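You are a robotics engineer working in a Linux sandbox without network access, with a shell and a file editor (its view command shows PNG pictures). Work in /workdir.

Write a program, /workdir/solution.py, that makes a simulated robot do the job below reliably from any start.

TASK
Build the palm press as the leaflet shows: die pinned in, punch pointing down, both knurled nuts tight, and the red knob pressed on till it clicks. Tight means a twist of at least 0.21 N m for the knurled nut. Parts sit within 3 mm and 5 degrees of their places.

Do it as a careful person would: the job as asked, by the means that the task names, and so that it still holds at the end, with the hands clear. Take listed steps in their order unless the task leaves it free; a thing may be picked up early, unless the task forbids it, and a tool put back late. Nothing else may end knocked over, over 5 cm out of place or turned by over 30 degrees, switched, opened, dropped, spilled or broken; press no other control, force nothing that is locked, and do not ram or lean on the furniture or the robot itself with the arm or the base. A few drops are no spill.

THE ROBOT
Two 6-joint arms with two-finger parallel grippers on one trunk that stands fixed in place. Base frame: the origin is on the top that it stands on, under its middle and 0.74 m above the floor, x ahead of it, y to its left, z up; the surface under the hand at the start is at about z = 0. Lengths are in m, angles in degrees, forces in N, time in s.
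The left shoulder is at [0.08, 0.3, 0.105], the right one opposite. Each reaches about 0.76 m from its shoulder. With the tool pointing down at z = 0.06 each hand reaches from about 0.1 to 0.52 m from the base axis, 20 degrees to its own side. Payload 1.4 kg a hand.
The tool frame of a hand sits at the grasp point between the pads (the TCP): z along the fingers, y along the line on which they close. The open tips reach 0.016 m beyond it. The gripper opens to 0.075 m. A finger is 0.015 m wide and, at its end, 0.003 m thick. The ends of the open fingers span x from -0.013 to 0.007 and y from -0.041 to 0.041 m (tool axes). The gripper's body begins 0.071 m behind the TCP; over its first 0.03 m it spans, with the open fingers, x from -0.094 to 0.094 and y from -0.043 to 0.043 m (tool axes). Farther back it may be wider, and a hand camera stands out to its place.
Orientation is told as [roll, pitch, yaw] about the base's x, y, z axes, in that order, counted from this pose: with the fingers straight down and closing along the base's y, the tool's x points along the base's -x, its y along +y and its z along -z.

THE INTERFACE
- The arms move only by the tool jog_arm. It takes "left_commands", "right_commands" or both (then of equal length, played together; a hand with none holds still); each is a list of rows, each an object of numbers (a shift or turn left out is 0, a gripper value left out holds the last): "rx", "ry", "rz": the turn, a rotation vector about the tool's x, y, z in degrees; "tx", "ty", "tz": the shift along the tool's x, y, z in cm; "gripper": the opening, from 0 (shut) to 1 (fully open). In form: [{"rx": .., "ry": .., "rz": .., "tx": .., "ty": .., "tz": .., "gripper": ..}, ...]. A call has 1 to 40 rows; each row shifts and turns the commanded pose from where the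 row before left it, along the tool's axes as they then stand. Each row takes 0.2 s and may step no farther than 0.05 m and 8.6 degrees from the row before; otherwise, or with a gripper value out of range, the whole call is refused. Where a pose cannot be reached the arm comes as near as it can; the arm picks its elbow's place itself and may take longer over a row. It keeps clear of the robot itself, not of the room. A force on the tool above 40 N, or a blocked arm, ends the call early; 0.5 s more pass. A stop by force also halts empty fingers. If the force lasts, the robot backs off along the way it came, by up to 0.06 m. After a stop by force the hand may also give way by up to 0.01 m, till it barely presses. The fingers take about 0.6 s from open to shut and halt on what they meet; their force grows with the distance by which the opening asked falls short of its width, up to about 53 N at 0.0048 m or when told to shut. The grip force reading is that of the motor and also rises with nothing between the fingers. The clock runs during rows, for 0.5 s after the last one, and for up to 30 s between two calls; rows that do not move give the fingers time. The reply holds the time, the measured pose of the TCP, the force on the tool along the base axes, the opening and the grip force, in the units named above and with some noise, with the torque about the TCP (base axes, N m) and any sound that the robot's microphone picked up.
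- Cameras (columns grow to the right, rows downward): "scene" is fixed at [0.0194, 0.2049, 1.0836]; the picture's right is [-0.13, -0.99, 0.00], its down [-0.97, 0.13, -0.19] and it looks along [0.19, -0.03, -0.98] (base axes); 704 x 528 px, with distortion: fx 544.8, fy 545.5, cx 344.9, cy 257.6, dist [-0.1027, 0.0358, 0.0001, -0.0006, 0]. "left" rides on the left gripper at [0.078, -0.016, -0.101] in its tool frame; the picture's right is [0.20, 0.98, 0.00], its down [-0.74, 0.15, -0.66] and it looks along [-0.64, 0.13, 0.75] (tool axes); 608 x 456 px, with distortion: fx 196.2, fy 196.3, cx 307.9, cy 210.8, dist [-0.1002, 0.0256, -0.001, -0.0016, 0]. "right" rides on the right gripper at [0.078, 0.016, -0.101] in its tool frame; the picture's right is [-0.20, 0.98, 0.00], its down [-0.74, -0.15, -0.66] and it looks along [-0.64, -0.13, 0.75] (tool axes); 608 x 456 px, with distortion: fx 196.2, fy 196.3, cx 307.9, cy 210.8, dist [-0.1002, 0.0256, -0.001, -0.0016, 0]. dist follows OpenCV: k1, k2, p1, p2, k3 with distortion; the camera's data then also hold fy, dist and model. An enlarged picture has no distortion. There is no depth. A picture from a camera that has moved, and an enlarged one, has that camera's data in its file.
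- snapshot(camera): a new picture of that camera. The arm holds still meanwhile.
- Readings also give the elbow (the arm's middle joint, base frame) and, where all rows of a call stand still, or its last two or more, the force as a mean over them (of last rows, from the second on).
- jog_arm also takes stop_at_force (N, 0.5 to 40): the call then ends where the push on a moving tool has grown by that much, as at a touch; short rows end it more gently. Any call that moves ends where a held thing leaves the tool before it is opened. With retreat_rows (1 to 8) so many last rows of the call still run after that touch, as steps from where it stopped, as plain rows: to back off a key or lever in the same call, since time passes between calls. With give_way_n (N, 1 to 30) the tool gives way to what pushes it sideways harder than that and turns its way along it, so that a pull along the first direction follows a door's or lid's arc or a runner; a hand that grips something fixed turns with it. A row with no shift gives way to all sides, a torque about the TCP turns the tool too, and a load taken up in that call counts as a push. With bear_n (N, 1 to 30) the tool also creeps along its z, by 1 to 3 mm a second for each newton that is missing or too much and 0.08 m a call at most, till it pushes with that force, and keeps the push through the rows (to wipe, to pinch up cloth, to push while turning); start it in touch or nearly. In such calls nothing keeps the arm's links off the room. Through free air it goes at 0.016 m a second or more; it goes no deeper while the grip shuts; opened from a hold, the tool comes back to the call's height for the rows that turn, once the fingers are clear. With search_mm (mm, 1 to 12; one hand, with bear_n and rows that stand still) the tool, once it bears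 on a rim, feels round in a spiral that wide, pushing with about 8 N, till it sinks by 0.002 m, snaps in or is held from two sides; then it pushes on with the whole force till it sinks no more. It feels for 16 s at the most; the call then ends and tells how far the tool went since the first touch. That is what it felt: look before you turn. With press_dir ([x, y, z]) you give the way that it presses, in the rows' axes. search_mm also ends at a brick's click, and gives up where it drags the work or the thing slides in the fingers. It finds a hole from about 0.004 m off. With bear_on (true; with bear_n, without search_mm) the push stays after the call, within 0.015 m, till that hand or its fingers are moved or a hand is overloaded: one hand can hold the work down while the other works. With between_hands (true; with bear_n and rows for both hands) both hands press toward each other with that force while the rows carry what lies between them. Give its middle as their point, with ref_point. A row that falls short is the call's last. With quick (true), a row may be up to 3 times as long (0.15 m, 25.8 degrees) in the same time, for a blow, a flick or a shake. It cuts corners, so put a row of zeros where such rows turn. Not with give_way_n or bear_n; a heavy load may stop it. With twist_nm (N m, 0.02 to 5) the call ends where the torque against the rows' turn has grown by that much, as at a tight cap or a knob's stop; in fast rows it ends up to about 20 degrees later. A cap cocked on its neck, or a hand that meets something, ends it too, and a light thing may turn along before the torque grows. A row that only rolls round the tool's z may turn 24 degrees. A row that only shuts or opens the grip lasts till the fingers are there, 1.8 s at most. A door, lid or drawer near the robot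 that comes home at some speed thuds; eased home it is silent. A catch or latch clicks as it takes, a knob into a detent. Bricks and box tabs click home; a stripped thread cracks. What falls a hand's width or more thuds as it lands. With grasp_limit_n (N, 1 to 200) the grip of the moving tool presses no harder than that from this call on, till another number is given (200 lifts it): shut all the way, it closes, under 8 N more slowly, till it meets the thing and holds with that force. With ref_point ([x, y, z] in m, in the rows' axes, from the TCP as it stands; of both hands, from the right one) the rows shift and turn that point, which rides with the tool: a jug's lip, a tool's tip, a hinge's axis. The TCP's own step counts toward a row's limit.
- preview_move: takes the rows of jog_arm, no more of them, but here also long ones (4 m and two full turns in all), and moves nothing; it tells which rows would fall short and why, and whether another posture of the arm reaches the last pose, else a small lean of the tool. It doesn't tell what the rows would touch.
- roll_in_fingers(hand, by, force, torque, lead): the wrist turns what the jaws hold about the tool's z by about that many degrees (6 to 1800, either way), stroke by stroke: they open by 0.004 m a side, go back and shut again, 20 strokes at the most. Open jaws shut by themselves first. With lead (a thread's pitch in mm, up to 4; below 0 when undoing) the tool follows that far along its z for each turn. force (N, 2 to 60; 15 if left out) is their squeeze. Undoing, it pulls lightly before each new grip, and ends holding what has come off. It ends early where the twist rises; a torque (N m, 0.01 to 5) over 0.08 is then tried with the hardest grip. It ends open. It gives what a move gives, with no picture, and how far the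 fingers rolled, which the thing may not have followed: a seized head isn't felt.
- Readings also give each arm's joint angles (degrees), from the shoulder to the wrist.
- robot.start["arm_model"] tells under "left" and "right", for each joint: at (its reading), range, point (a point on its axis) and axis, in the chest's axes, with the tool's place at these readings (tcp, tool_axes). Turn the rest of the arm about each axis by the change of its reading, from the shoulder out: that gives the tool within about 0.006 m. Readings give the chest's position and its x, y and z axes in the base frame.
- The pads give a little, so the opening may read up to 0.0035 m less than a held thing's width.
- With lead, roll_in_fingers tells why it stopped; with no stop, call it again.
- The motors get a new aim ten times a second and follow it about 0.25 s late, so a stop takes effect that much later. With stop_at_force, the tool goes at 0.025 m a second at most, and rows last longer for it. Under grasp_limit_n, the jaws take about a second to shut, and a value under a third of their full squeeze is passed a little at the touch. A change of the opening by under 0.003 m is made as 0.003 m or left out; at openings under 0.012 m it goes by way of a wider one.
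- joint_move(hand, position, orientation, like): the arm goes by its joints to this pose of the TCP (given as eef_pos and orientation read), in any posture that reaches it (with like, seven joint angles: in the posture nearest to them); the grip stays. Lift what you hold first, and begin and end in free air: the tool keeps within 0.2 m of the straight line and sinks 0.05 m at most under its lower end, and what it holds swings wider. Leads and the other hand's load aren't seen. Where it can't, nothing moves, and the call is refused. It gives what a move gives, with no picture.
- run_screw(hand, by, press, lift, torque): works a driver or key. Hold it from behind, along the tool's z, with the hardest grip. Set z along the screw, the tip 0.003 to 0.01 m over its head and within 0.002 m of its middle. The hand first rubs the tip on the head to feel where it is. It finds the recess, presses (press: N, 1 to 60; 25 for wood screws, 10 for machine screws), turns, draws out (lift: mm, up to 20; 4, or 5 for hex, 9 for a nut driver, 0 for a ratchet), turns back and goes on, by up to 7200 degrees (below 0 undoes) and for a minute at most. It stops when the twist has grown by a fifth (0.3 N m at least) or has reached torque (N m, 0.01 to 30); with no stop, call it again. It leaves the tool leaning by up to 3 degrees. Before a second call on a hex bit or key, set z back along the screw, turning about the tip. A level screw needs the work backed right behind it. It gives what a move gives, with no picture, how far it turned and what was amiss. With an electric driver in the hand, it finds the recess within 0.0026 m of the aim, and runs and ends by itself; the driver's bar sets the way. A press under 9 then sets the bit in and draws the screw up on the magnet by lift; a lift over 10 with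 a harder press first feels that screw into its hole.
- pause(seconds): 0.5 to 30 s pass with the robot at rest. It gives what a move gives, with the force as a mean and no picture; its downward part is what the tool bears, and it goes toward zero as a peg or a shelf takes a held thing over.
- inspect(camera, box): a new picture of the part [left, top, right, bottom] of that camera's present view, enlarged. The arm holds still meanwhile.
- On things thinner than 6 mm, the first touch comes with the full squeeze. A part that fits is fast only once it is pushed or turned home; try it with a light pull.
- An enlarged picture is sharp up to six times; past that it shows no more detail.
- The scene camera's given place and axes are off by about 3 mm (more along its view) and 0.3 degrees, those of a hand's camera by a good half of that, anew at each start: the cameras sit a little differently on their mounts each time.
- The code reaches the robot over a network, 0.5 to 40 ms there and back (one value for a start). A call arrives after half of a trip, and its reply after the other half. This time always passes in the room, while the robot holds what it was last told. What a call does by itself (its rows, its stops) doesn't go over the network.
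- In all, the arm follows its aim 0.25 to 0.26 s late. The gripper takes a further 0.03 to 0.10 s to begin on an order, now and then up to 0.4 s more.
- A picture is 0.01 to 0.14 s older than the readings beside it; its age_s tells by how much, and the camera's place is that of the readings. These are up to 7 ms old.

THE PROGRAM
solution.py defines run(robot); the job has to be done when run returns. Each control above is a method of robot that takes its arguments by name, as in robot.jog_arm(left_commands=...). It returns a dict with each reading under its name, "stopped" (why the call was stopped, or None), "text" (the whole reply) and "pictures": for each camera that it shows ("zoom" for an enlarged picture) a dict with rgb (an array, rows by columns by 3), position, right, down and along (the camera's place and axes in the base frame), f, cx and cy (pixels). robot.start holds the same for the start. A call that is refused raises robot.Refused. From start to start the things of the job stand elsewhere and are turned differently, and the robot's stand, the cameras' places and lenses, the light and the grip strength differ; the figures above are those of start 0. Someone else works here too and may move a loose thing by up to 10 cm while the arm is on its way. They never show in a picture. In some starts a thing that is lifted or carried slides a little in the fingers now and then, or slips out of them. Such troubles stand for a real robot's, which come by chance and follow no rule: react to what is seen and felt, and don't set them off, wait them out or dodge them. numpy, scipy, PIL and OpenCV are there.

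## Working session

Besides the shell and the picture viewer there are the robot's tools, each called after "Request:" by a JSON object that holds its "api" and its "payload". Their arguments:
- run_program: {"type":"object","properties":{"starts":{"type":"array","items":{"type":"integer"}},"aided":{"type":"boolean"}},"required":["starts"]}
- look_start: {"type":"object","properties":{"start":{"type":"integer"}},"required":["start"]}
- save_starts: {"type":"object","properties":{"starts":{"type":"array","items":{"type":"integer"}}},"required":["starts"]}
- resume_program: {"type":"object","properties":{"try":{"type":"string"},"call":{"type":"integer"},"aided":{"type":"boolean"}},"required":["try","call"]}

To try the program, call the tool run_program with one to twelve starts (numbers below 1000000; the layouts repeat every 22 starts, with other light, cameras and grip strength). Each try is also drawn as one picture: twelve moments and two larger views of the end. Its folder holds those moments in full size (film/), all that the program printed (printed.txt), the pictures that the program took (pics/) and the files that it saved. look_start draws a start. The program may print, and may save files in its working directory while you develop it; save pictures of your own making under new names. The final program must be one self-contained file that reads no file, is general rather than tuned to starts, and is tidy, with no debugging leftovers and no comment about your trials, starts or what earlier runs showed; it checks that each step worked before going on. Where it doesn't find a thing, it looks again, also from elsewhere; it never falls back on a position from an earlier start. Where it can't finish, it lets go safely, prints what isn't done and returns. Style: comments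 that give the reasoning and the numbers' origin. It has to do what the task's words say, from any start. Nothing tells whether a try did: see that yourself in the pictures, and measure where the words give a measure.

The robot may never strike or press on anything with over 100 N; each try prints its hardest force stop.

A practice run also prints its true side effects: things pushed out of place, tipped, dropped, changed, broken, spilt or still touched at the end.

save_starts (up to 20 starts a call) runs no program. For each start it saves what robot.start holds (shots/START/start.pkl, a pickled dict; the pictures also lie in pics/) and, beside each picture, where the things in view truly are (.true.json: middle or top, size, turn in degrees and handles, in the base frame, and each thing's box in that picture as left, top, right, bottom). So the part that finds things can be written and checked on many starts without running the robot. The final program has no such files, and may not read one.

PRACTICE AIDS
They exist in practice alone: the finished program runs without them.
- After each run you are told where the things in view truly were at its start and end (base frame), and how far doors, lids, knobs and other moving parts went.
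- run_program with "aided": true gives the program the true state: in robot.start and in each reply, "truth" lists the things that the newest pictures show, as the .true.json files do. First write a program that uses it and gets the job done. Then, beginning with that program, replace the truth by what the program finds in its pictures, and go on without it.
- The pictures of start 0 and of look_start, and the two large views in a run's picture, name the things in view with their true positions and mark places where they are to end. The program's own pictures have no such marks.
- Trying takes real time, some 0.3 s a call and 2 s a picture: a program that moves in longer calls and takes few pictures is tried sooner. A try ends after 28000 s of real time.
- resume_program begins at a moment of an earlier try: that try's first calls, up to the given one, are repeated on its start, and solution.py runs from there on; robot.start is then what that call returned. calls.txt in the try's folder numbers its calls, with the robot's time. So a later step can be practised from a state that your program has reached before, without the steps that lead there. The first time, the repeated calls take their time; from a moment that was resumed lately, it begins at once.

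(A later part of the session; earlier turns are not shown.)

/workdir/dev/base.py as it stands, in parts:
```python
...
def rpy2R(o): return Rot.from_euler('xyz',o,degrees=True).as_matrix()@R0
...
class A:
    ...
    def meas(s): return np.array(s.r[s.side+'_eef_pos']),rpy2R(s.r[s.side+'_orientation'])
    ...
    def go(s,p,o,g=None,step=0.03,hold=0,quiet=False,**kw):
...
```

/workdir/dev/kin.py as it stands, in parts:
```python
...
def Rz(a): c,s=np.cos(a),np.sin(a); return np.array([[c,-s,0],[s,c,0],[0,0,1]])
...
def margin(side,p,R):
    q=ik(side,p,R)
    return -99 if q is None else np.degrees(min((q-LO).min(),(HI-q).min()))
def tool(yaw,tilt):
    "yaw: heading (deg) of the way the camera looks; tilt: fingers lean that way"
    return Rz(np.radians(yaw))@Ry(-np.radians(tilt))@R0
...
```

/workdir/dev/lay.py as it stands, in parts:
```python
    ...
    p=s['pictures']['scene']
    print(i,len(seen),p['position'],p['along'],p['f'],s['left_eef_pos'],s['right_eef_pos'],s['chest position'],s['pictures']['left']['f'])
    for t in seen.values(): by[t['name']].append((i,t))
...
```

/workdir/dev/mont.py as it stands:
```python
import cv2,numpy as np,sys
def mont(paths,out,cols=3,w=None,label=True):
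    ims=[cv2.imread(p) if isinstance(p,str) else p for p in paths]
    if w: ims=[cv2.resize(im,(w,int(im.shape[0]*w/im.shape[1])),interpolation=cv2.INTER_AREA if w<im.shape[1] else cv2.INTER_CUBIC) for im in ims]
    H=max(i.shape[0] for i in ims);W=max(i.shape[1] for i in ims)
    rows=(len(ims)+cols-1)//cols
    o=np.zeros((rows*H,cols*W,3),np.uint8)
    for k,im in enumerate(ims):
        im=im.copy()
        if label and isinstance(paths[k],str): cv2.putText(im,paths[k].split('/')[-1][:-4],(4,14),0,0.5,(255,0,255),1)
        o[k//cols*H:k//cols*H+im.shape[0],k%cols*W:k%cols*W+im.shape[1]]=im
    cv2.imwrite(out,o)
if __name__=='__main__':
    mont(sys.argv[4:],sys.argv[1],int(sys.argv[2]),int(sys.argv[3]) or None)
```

```bash
cd /workdir; cat >> dev/base.py <<'E'
from kin import *
def safe_go(a,p,R,g=None,n_fix=0,**kw):
    p=np.array(p,float)
    rv=Rot.from_matrix(a.R.T@R).as_rotvec()
    for f in np.linspace(0,1,30)[1:]:
        m=margin(a.side,a.p+f*(p-a.p),a.R@Rot.from_rotvec(f*rv).as_matrix())
        assert m>0.3,('unreachable',f,m,p)
    return a.go(p,R,g,**kw)
LOG=[]
def log(r,**kw):
    LOG.append(dict(r=r,**kw)); pickle.dump(LOG,open('log.pkl','wb'))
E
cat > solution.py <<'E'
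import sys,os
sys.path.insert(0,'/workdir/dev')
from base import *
def run(robot):
    L=A(robot,'left');R=A(robot,'right')
    safe_go(L,[0.36,0.30,0.22],tool(0,30))
    safe_go(R,[0.36,-0.30,0.22],tool(0,30))
    # right hand seen from above, fingers level
    Rh=np.array([[0,1,0],[0,0,1],[1,0,0]],float).T
    for nm,T in (('a',tool(30,90)),('b',tool(30,90)@Rz(np.pi/2))):
        safe_go(R,[0.42,-0.12,0.33],T)
        c=robot.start['pictures']['scene']
        d=R.meas()[0]-R.meas()[1][:,2]*0.06-c['position'];u=c['cx']+c['f']*d@c['right']/(d@c['along']);v=c['cy']+c['f']*d@c['down']/(d@c['along'])
        log(robot.inspect(camera='scene',box=[int(u-110),max(0,int(v-90)),int(u+110),int(v+90)]),arm=R.r)
    safe_go(R,[0.42,-0.12,0.33],tool(30,90))
    safe_go(R,[0.34,-0.10,0.20],tool(0,20))
    safe_go(L,[0.37,0.16,0.27],tool(-70,55))
    log(robot.inspect(camera='left',box=[150,50,450,275]),arm=L.r)
    log(robot.snapshot(camera='left'),arm=L.r)
    safe_go(R,[0.34,-0.10,0.20],tool(0,20),g=0,hold=4)
    log(robot.snapshot(camera='right'),arm=R.r)
    log(robot.inspect(camera='right',box=[200,110,400,260]),arm=R.r)
E
```

```text
(no output)
```

Request:
{"api": "run_program", "payload": {"starts": [0]}}

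```text
start 0: the program ran to its end; ended at 20 s after 14 calls; force stops 0; side effects: none; picture: runs/005_start0/film.png
truly, at the start (base frame, m): brass die middle [0.212, 0.49, 0.01], turned 134.0 degrees; red die pin middle [0.373, -0.069, 0.018], turned -87.0 degrees; ram plate middle [0.198, 0.298, 0.019], turned 155.0 degrees; green crosshead middle [0.432, 0.061, 0.006], turned -96.0 degrees; push rod middle [0.246, -0.13, 0.049], turned -77.0 degrees; brass collar middle [0.164, 0.068, 0.01], turned 163.0 degrees; yellow press spring middle [0.494, 0.399, 0.02], turned -162.0 degrees; white spacer middle [0.402, -0.275, 0.014], turned -38.0 degrees; brass collar middle [0.374, 0.182, 0.01], turned -120.0 degrees; yellow press spring middle [0.261, 0.212, 0.02], turned -46.0 degrees; white spacer middle [0.377, 0.061, 0.014], turned 76.0 degrees; red palm knob middle [0.383, -0.146, 0.015], turned 59.0 degrees; knurled nut middle [0.141, 0.139, 0.009], turned 172.0 degrees; knurled nut middle [0.149, -0.073, 0.009], turned 158.0 degrees; wooden rest middle [0.405, 0.29, 0.012], turned -90.0 degrees; press base middle [0.285, 0.08, 0.074], turned -90.0 degrees
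truly, at the end (base frame, m): brass die middle [0.212, 0.49, 0.01], turned 134.0 degrees; red die pin middle [0.373, -0.069, 0.018], turned -87.0 degrees; ram plate middle [0.198, 0.298, 0.019], turned 155.0 degrees; green crosshead middle [0.432, 0.061, 0.006], turned -96.0 degrees; push rod middle [0.246, -0.13, 0.049], turned -77.0 degrees; brass collar middle [0.164, 0.068, 0.01], turned 163.0 degrees; yellow press spring middle [0.494, 0.399, 0.02], turned -162.0 degrees; white spacer middle [0.402, -0.275, 0.014], turned -38.0 degrees; brass collar middle [0.374, 0.182, 0.01], turned -120.0 degrees; yellow press spring middle [0.261, 0.212, 0.02], turned -46.0 degrees; white spacer middle [0.377, 0.061, 0.014], turned 76.0 degrees; red palm knob middle [0.383, -0.146, 0.015], turned 59.0 degrees; knurled nut middle [0.141, 0.139, 0.009], turned 172.0 degrees; knurled nut middle [0.149, -0.073, 0.009], turned 158.0 degrees; pin block middle [0.24, -0.104, 0.011], turned -77.0 degrees; press base middle [0.285, 0.08, 0.074], turned -90.0 degrees
left t 1.6 cmd [0.36 0.3  0.22] err mm [-1.1 -2.1 -1.4] deg [-0.3  0.7 -0.1] F [0.6, -0.8, 0.1] None real 0.3
right t 3.1 cmd [ 0.36 -0.3   0.22] err mm [-0.5  3.4 -1.2] deg [ 0.3  0.8 -0. ] F [4.7, 1.8, 4.8] None real 0.3
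right t 5.7 cmd [ 0.42 -0.12  0.33] err mm [ 0.2 -4.8  5. ] deg [ 0.6  0.2 -0.8] F [0.6, -0.7, 3.5] None real 0.5
right t 8.9 cmd [ 0.42 -0.12  0.33] err mm [-0.6  0.8  4.4] deg [-0.2 -0.2 -0.2] F [-0.3, 0.5, 3.4] None real 0.6
right t 12.1 cmd [ 0.42 -0.12  0.33] err mm [ 1.8  0.  -6.3] deg [0.1 0.7 0.3] F [2.1, 0.8, -1.5] None real 0.6
right t 15.0 cmd [ 0.34 -0.1   0.2 ] err mm [ 0.3 -2.4  0.6] deg [-0.4 -0.7  0.1] F [-5.5, -5.4, -7.0] None real 0.6
left t 17.8 cmd [0.37 0.16 0.27] err mm [1.2 1.7 0.6] deg [ 0.2 -0.1  0.6] F [-0.2, 1.0, 0.3] None real 0.4
right t 20.0 cmd [ 0.34 -0.1   0.2 ] err mm [ 0.7 -1.7  0.6] deg [-0.3 -0.5  0.1] F [-1.0, -2.2, -2.2] None real 0.3
```

```bash
cd /workdir; ls runs/005_start0/pics; python3 dev/mont.py view/a.png 3 0 $(ls runs/005_start0/pics/*.png | grep -v 000_)
```

```text
000_left.json
000_left.png
000_right.json
000_right.png
000_scene.json
000_scene.png
005_zoom.json
005_zoom.png
007_zoom.json
007_zoom.png
013_zoom.json
013_zoom.png
014_left.json
014_left.png
016_right.json
016_right.png
017_zoom.json
017_zoom.png
```

View /workdir/view/a.png

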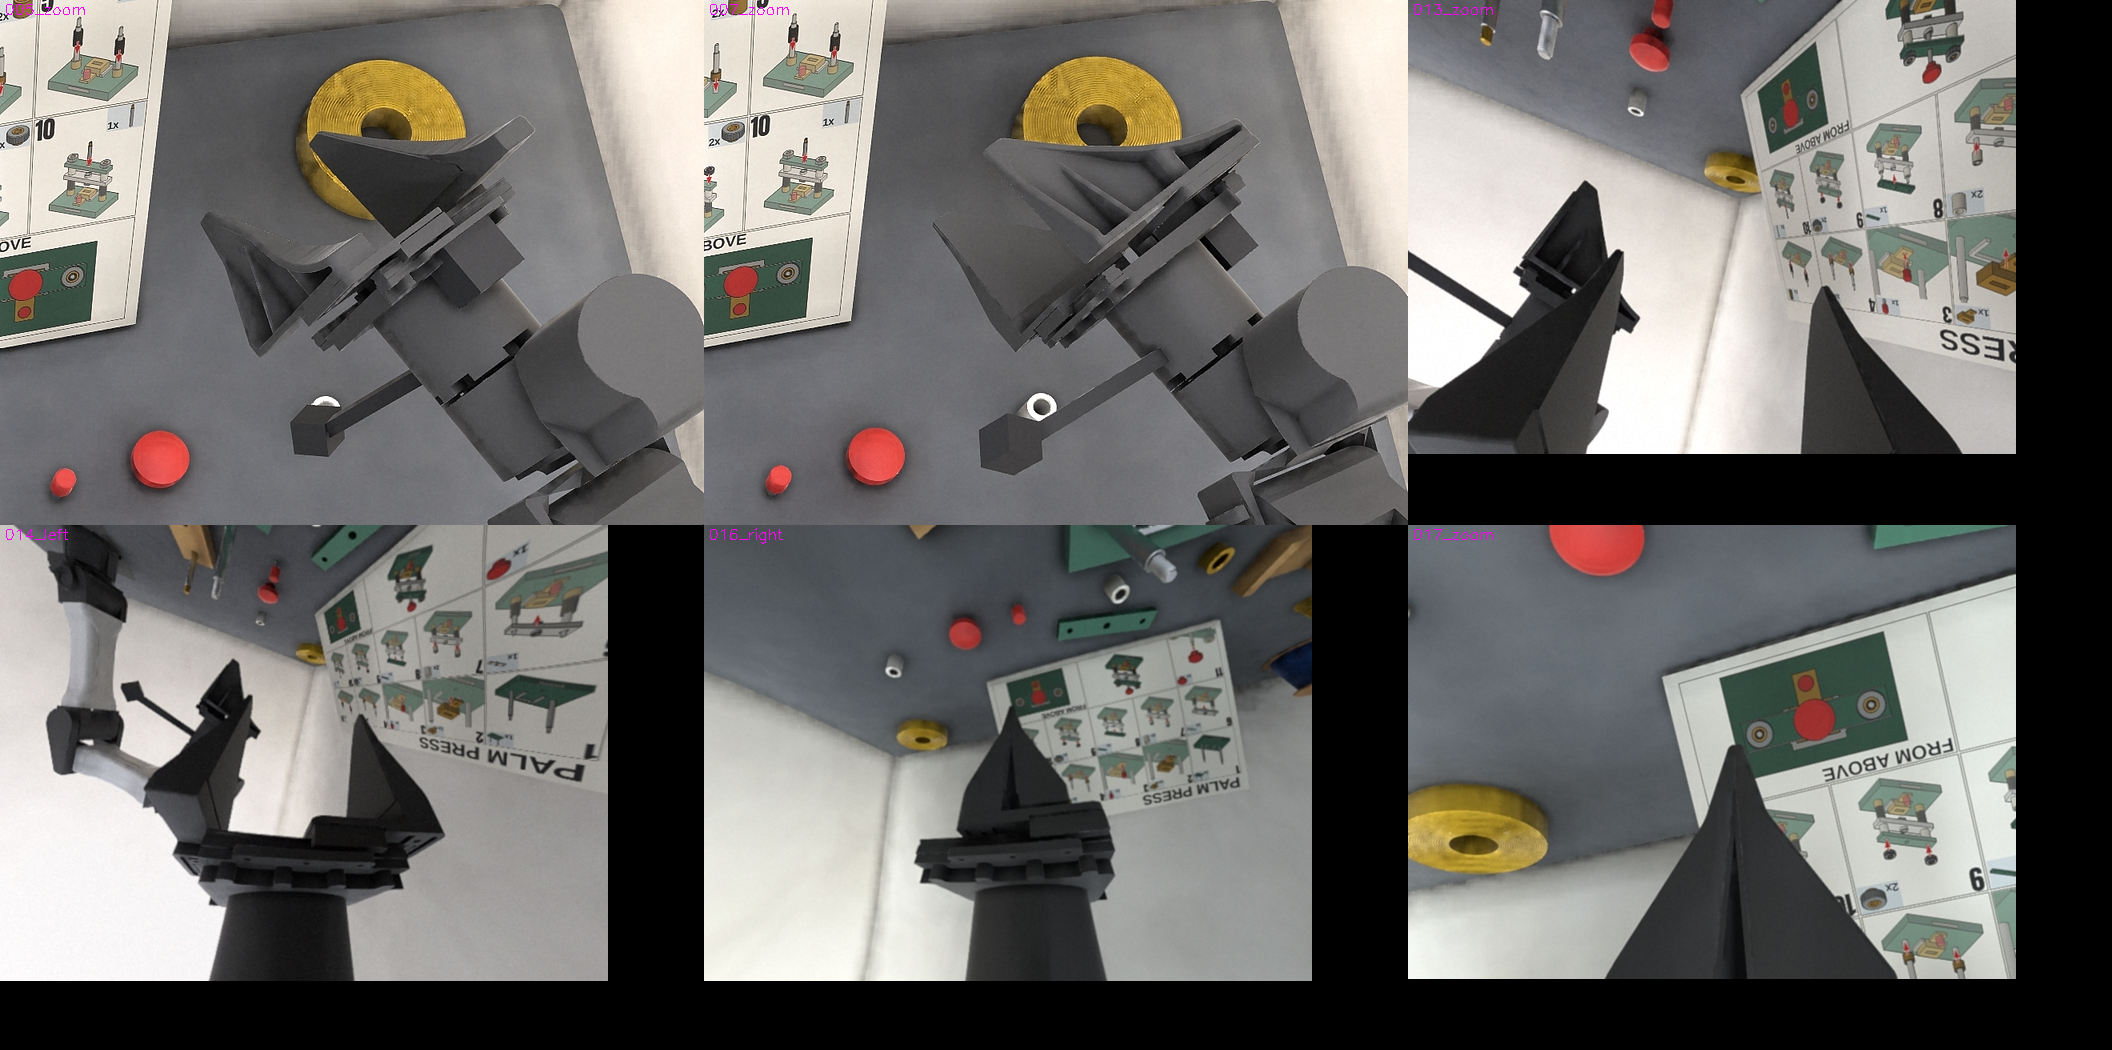

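```bash
cd /workdir; cat >> dev/base.py <<'E'
def proj(c,P):
    d=np.asarray(P)-c['position'];z=d@c['along'];x=d@c['right']/z;y=d@c['down']/z
    if 'dist' in c:
        k1,k2,p1,p2,k3=c['dist'];r2=x*x+y*y;k=1+k1*r2+k2*r2*r2
        x,y=x*k+2*p1*x*y+p2*(r2+2*x*x),y*k+p1*(r2+2*y*y)+2*p2*x*y
    return np.stack([c['cx']+c['f']*x,c['cy']+c.get('fy',c['f'])*y],-1)
def zoom(robot,camera,c,P,pad=5):
    uv=proj(c,P);H,W=c['rgb'].shape[:2]
    lo=np.clip(uv.min(0)-pad,0,[W,H]);hi=np.clip(uv.max(0)+pad,0,[W,H])
    return robot.inspect(camera=camera,box=[int(lo[0]),int(lo[1]),int(hi[0]),int(hi[1])])
def handcam(a):
    c0=a.robot.start['pictures'][a.side];p0=np.array(a.robot.start[a.side+'_eef_pos']);Q0=rpy2R(a.robot.start[a.side+'_orientation'])
    p,R=a.meas();M=R@Q0.T;c=dict(c0)
    c['position']=p+M@(c0['position']-p0)
    for k in('right','down','along'):c[k]=M@c0[k]
    return c
def box(c,s):
    return np.array(c)+np.array([[i,j,k] for i in(-.5,.5) for j in(-.5,.5) for k in(-.5,.5)])*s
E
cat > solution.py <<'E'
import sys,os
sys.path.insert(0,'/workdir/dev')
from base import *
def run(robot):
    L=A(robot,'left');R=A(robot,'right')
    safe_go(L,[0.36,0.30,0.22],tool(0,30))
    c=robot.start['pictures']['scene']
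    p=np.array([0.42,0.12,0.36]);d=p-c['position'];d/=np.linalg.norm(d)
    z=np.array([np.cos(-.5),np.sin(-.5),0]);z-=d*(d@z);z/=np.linalg.norm(z)
    T=np.array([d,np.cross(z,d),z]).T
    safe_go(L,p,T)
    for TT in (T,T@Rz(np.pi/2)):
      for g in (1,.28):
        safe_go(L,p,TT,g=g,hold=3)
        log(zoom(robot,'scene',c,p+box([-.02,0,-.07],[.2,.2,.18])@TT.T),arm=L.r)
    safe_go(L,p,T,g=1)
    safe_go(L,[0.25,0.22,0.24],tool(-40,35))
    safe_go(R,[0.30,-0.30,0.22],tool(0,30))
    rng=np.random.default_rng(1)
    for a in (L,R):
      n=0
      while n<16:
        s=SG[a.side]
        p=np.array([rng.uniform(.16,.36),0.08+s*rng.uniform(-.02,.2),rng.uniform(.06,.26)])
        if p[2]<.19 and np.hypot(p[0]-.297,max(0,abs(p[1]-.08)-.058))<.14: continue
        if p[2]<.13: continue
        head=np.degrees(np.arctan2(p[1]-.3*s,p[0]-.06))
        T=tool(head+rng.uniform(-45,45),rng.uniform(0,30))@Rx(np.radians(rng.uniform(-8,8)))
        if margin(a.side,p,T)<3: continue
        cc=dict(c);m=T@[.078,-.016*s,-.101]+p;al=T@[-.64,.13*s,.75]
        dd=np.array([.285,.08,.016])-m
        if (dd@al)/np.linalg.norm(dd)<.75 or (dd@T@[-.74,.15*s,-.66])/(dd@al)>-.25: continue
        up=np.array([0,0,1.])
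        def via(q,TT):
            hd=np.degrees(np.arctan2(q[1]-.3*s,q[0]-.06));return np.array([q[0],q[1],.23]),tool(hd,30)
        try:
            if margin(a.side,*via(p,T))<2: continue
            safe_go(a,*via(p,T),quiet=True);safe_go(a,p,T,hold=2)
        except AssertionError as e:
            print(e);continue
        log(zoom(robot,a.side,handcam(a),box([.285,.08,.074],[.11,.17,.148]),10),arm=a.r,side=a.side,cmd=(p,T))
        safe_go(a,*via(p,T),quiet=True)
        n+=1
      safe_go(a,[0.30,0.30*s,0.23],tool(0,30))
E
```

```text
(no output)
```

Request:
{"api": "run_program", "payload": {"starts": [0], "aided": true}}

```text
start 0: the program ran to its end; ended at 168 s after 143 calls; force stops 0; side effects: none; picture: runs/006_start0/film.png
truly, at the start (base frame, m): brass die middle [0.212, 0.49, 0.01], turned 134.0 degrees; red die pin middle [0.373, -0.069, 0.018], turned -87.0 degrees; ram plate middle [0.198, 0.298, 0.019], turned 155.0 degrees; green crosshead middle [0.432, 0.061, 0.006], turned -96.0 degrees; push rod middle [0.246, -0.13, 0.049], turned -77.0 degrees; brass collar middle [0.164, 0.068, 0.01], turned 163.0 degrees; yellow press spring middle [0.494, 0.399, 0.02], turned -162.0 degrees; white spacer middle [0.402, -0.275, 0.014], turned -38.0 degrees; brass collar middle [0.374, 0.182, 0.01], turned -120.0 degrees; yellow press spring middle [0.261, 0.212, 0.02], turned -46.0 degrees; white spacer middle [0.377, 0.061, 0.014], turned 76.0 degrees; red palm knob middle [0.383, -0.146, 0.015], turned 59.0 degrees; knurled nut middle [0.141, 0.139, 0.009], turned 172.0 degrees; knurled nut middle [0.149, -0.073, 0.009], turned 158.0 degrees; wooden rest middle [0.405, 0.29, 0.012], turned -90.0 degrees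; press base middle [0.285, 0.08, 0.074], turned -90.0 degrees
truly, at the end (base frame, m): brass die middle [0.212, 0.49, 0.01], turned 134.0 degrees; red die pin middle [0.373, -0.069, 0.018], turned -87.0 degrees; ram plate middle [0.198, 0.298, 0.019], turned 155.0 degrees; green crosshead middle [0.432, 0.061, 0.006], turned -96.0 degrees; push rod middle [0.246, -0.13, 0.049], turned -77.0 degrees; brass collar middle [0.164, 0.068, 0.01], turned 163.0 degrees; yellow press spring middle [0.494, 0.399, 0.02], turned -162.0 degrees; white spacer middle [0.402, -0.275, 0.014], turned -38.0 degrees; brass collar middle [0.374, 0.182, 0.01], turned -120.0 degrees; yellow press spring middle [0.261, 0.212, 0.02], turned -46.0 degrees; white spacer middle [0.377, 0.061, 0.014], turned 76.0 degrees; red palm knob middle [0.383, -0.146, 0.015], turned 59.0 degrees; knurled nut middle [0.141, 0.139, 0.009], turned 172.0 degrees; knurled nut middle [0.149, -0.073, 0.009], turned 158.0 degrees; wooden rest middle [0.405, 0.29, 0.012], turned -90.0 degrees; press base middle [0.285, 0.08, 0.074], turned -90.0 degrees
3 0.1904] err mm [-0.1 -0.8  0.7] deg [-0.8  0.2 -0.5] F [-0.2, 2.5, -1.5] None real 0.6
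left t 87.4 cmd [0.2105 0.1228 0.2083] err mm [ 0.3 -1.5  1.1] deg [-0.7 -0.1 -0.5] F [0.3, 1.3, -1.5] None real 0.5
left t 92.3 cmd [0.217  0.27   0.1914] err mm [2.8 0.2 3.8] deg [ 0.2 -1.6  0.2] F [-0.9, -1.6, -0.3] None real 0.4
left t 94.7 cmd [0.3  0.3  0.23] err mm [-3.6 -2.2 -2. ] deg [-0.3  0.6 -0.9] F [-4.3, -1.6, -6.6] None real 0.5
right t 98.0 cmd [ 0.2857 -0.1199  0.1802] err mm [-1.2  0.3 -0.7] deg [-0.8  0.3  0.5] F [2.0, 2.0, 2.1] None real 0.4
right t 102.3 cmd [ 0.2523 -0.0758  0.1912] err mm [-1.8  1.4  0.8] deg [ 0.5 -0.1  0.7] F [-2.5, -0.2, -1.5] None real 0.7
right t 108.0 cmd [0.1815 0.0643 0.1992] err mm [-1.3 -0.4  1.7] deg [ 0.5 -0.2 -0.4] F [-2.4, -2.8, -3.2] None real 0.5
right t 112.6 cmd [ 0.2707 -0.0502  0.2173] err mm [-0.9 -1.3  1.5] deg [ 0.6  0.1 -0.6] F [-1.8, -3.3, -3.6] None real 0.6
right t 116.7 cmd [ 0.2887 -0.0467  0.2308] err mm [-0.9  0.6  1.2] deg [ 0.5 -0.4  0.8] F [-3.3, -1.8, -3.6] None real 0.6
right t 121.8 cmd [ 0.2313 -0.0648  0.2059] err mm [-1.1 -0.6 -0.1] deg [-0.  -0.4 -0.3] F [-3.6, -2.5, -3.5] None real 0.7
right t 126.2 cmd [ 0.1944 -0.009   0.1922] err mm [-0.2  1.6  5.9] deg [ 1.1 -0.8 -0.3] F [-0.8, 0.3, 1.7] None real 0.7
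right t 130.1 cmd [0.2706 0.0143 0.1915] err mm [-0.3 -1.   1.5] deg [ 0.2 -0.8  0.4] F [-3.6, -4.1, -3.2] None real 0.5
right t 134.6 cmd [ 0.2698 -0.0425  0.204 ] err mm [-1.1  0.8 -0. ] deg [ 0.6 -0.2  0.5] F [-1.5, -2.4, -2.4] None real 0.6
right t 138.8 cmd [ 0.2785 -0.0835  0.2509] err mm [-1.5  0.9  0.9] deg [ 0.3 -0.4  0.9] F [-3.1, -2.1, -4.0] None real 0.3
right t 142.1 cmd [ 0.2895 -0.1077  0.2284] err mm [ 0.2 -0.5 -0.2] deg [ 1.   0.1 -0.4] F [-1.7, -3.5, -3.5] None real 0.4
right t 146.1 cmd [ 0.3245 -0.0499  0.1927] err mm [ 0.8 -0.5  0.6] deg [ 1.  -0.1 -0.6] F [0.8, -1.9, -1.4] None real 0.6
right t 151.0 cmd [0.2273 0.0588 0.1937] err mm [0.7 0.4 4.9] deg [ 1.  -0.2  0.3] F [0.5, 3.3, 1.9] None real 0.5
right t 155.3 cmd [0.2718 0.0181 0.1955] err mm [ 0.4 -1.4  0.9] deg [0.8 0.1 0. ] F [-2.4, -5.2, -4.4] None real 0.4
right t 159.7 cmd [ 0.1684 -0.0401  0.2072] err mm [1.4 2.8 6. ] deg [ 1.3 -0.4  0.4] F [0.6, -0.3, 1.0] None real 0.4
right t 164.0 cmd [0.2373 0.0175 0.2328] err mm [-0.7 -0.3  0.5] deg [ 0.3 -0.3 -0.4] F [-4.4, -3.0, -3.6] None real 0.4
right t 168.2 cmd [ 0.3  -0.3   0.23] err mm [ 1.1 -0.2 -0.3] deg [-0.2 -0.4 -0.3] F [-1.4, 0.4, -3.3] None real 0.7
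```

```bash
cd /workdir; cat > dev/grip.py <<'E'
import sys;sys.path.insert(0,'/workdir/dev')
from base import *;import cv2;from mont import mont
LG=pickle.load(open('/workdir/runs/006_start0/log.pkl','rb'))
ims=[]
for k,e in enumerate(LG[:4]):
    c=e['r']['pictures']['zoom'];p=np.array(e['arm']['left_eef_pos']);R=rpy2R(e['arm']['left_orientation'])
    im=c['rgb'][...,::-1].copy()
    ax=1 if k<2 else 0
    # rectify on the tool plane through the TCP
    u,v=np.meshgrid(np.arange(-120,120,1/3),np.arange(-190,40,1/3))
    P=np.zeros(u.shape+(3,));P[...,ax]=u/1000;P[...,2]=v/1000
    if k<2: P[...,0]=-0.02
    uv=proj(c,P@R.T+p).astype(np.float32)
    o=cv2.remap(im,uv[...,0],uv[...,1],1);o=(255*(o/255)**.6).astype(np.uint8)
    for a in range(-120,120,20): cv2.line(o,((a+120)*3,0),((a+120)*3,690),(255,200,0) if a else (0,0,255),1);cv2.putText(o,str(a),((a+120)*3,685),0,.4,(0,0,255))
    for a in range(-180,40,20): cv2.line(o,(0,(a+190)*3),(720,(a+190)*3),(255,200,0) if a else (0,0,255),1);cv2.putText(o,str(a),(0,(a+190)*3),0,.4,(0,0,255))
    ims.append(o)
mont(ims,'/workdir/view/a.png',2)
mont([e['r']['pictures']['zoom']['rgb'][...,::-1] for e in LG[4:12]+LG[20:24]],'/workdir/view/b.png',4,480)
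E
python3 dev/grip.py
```

```text
(no output)
```

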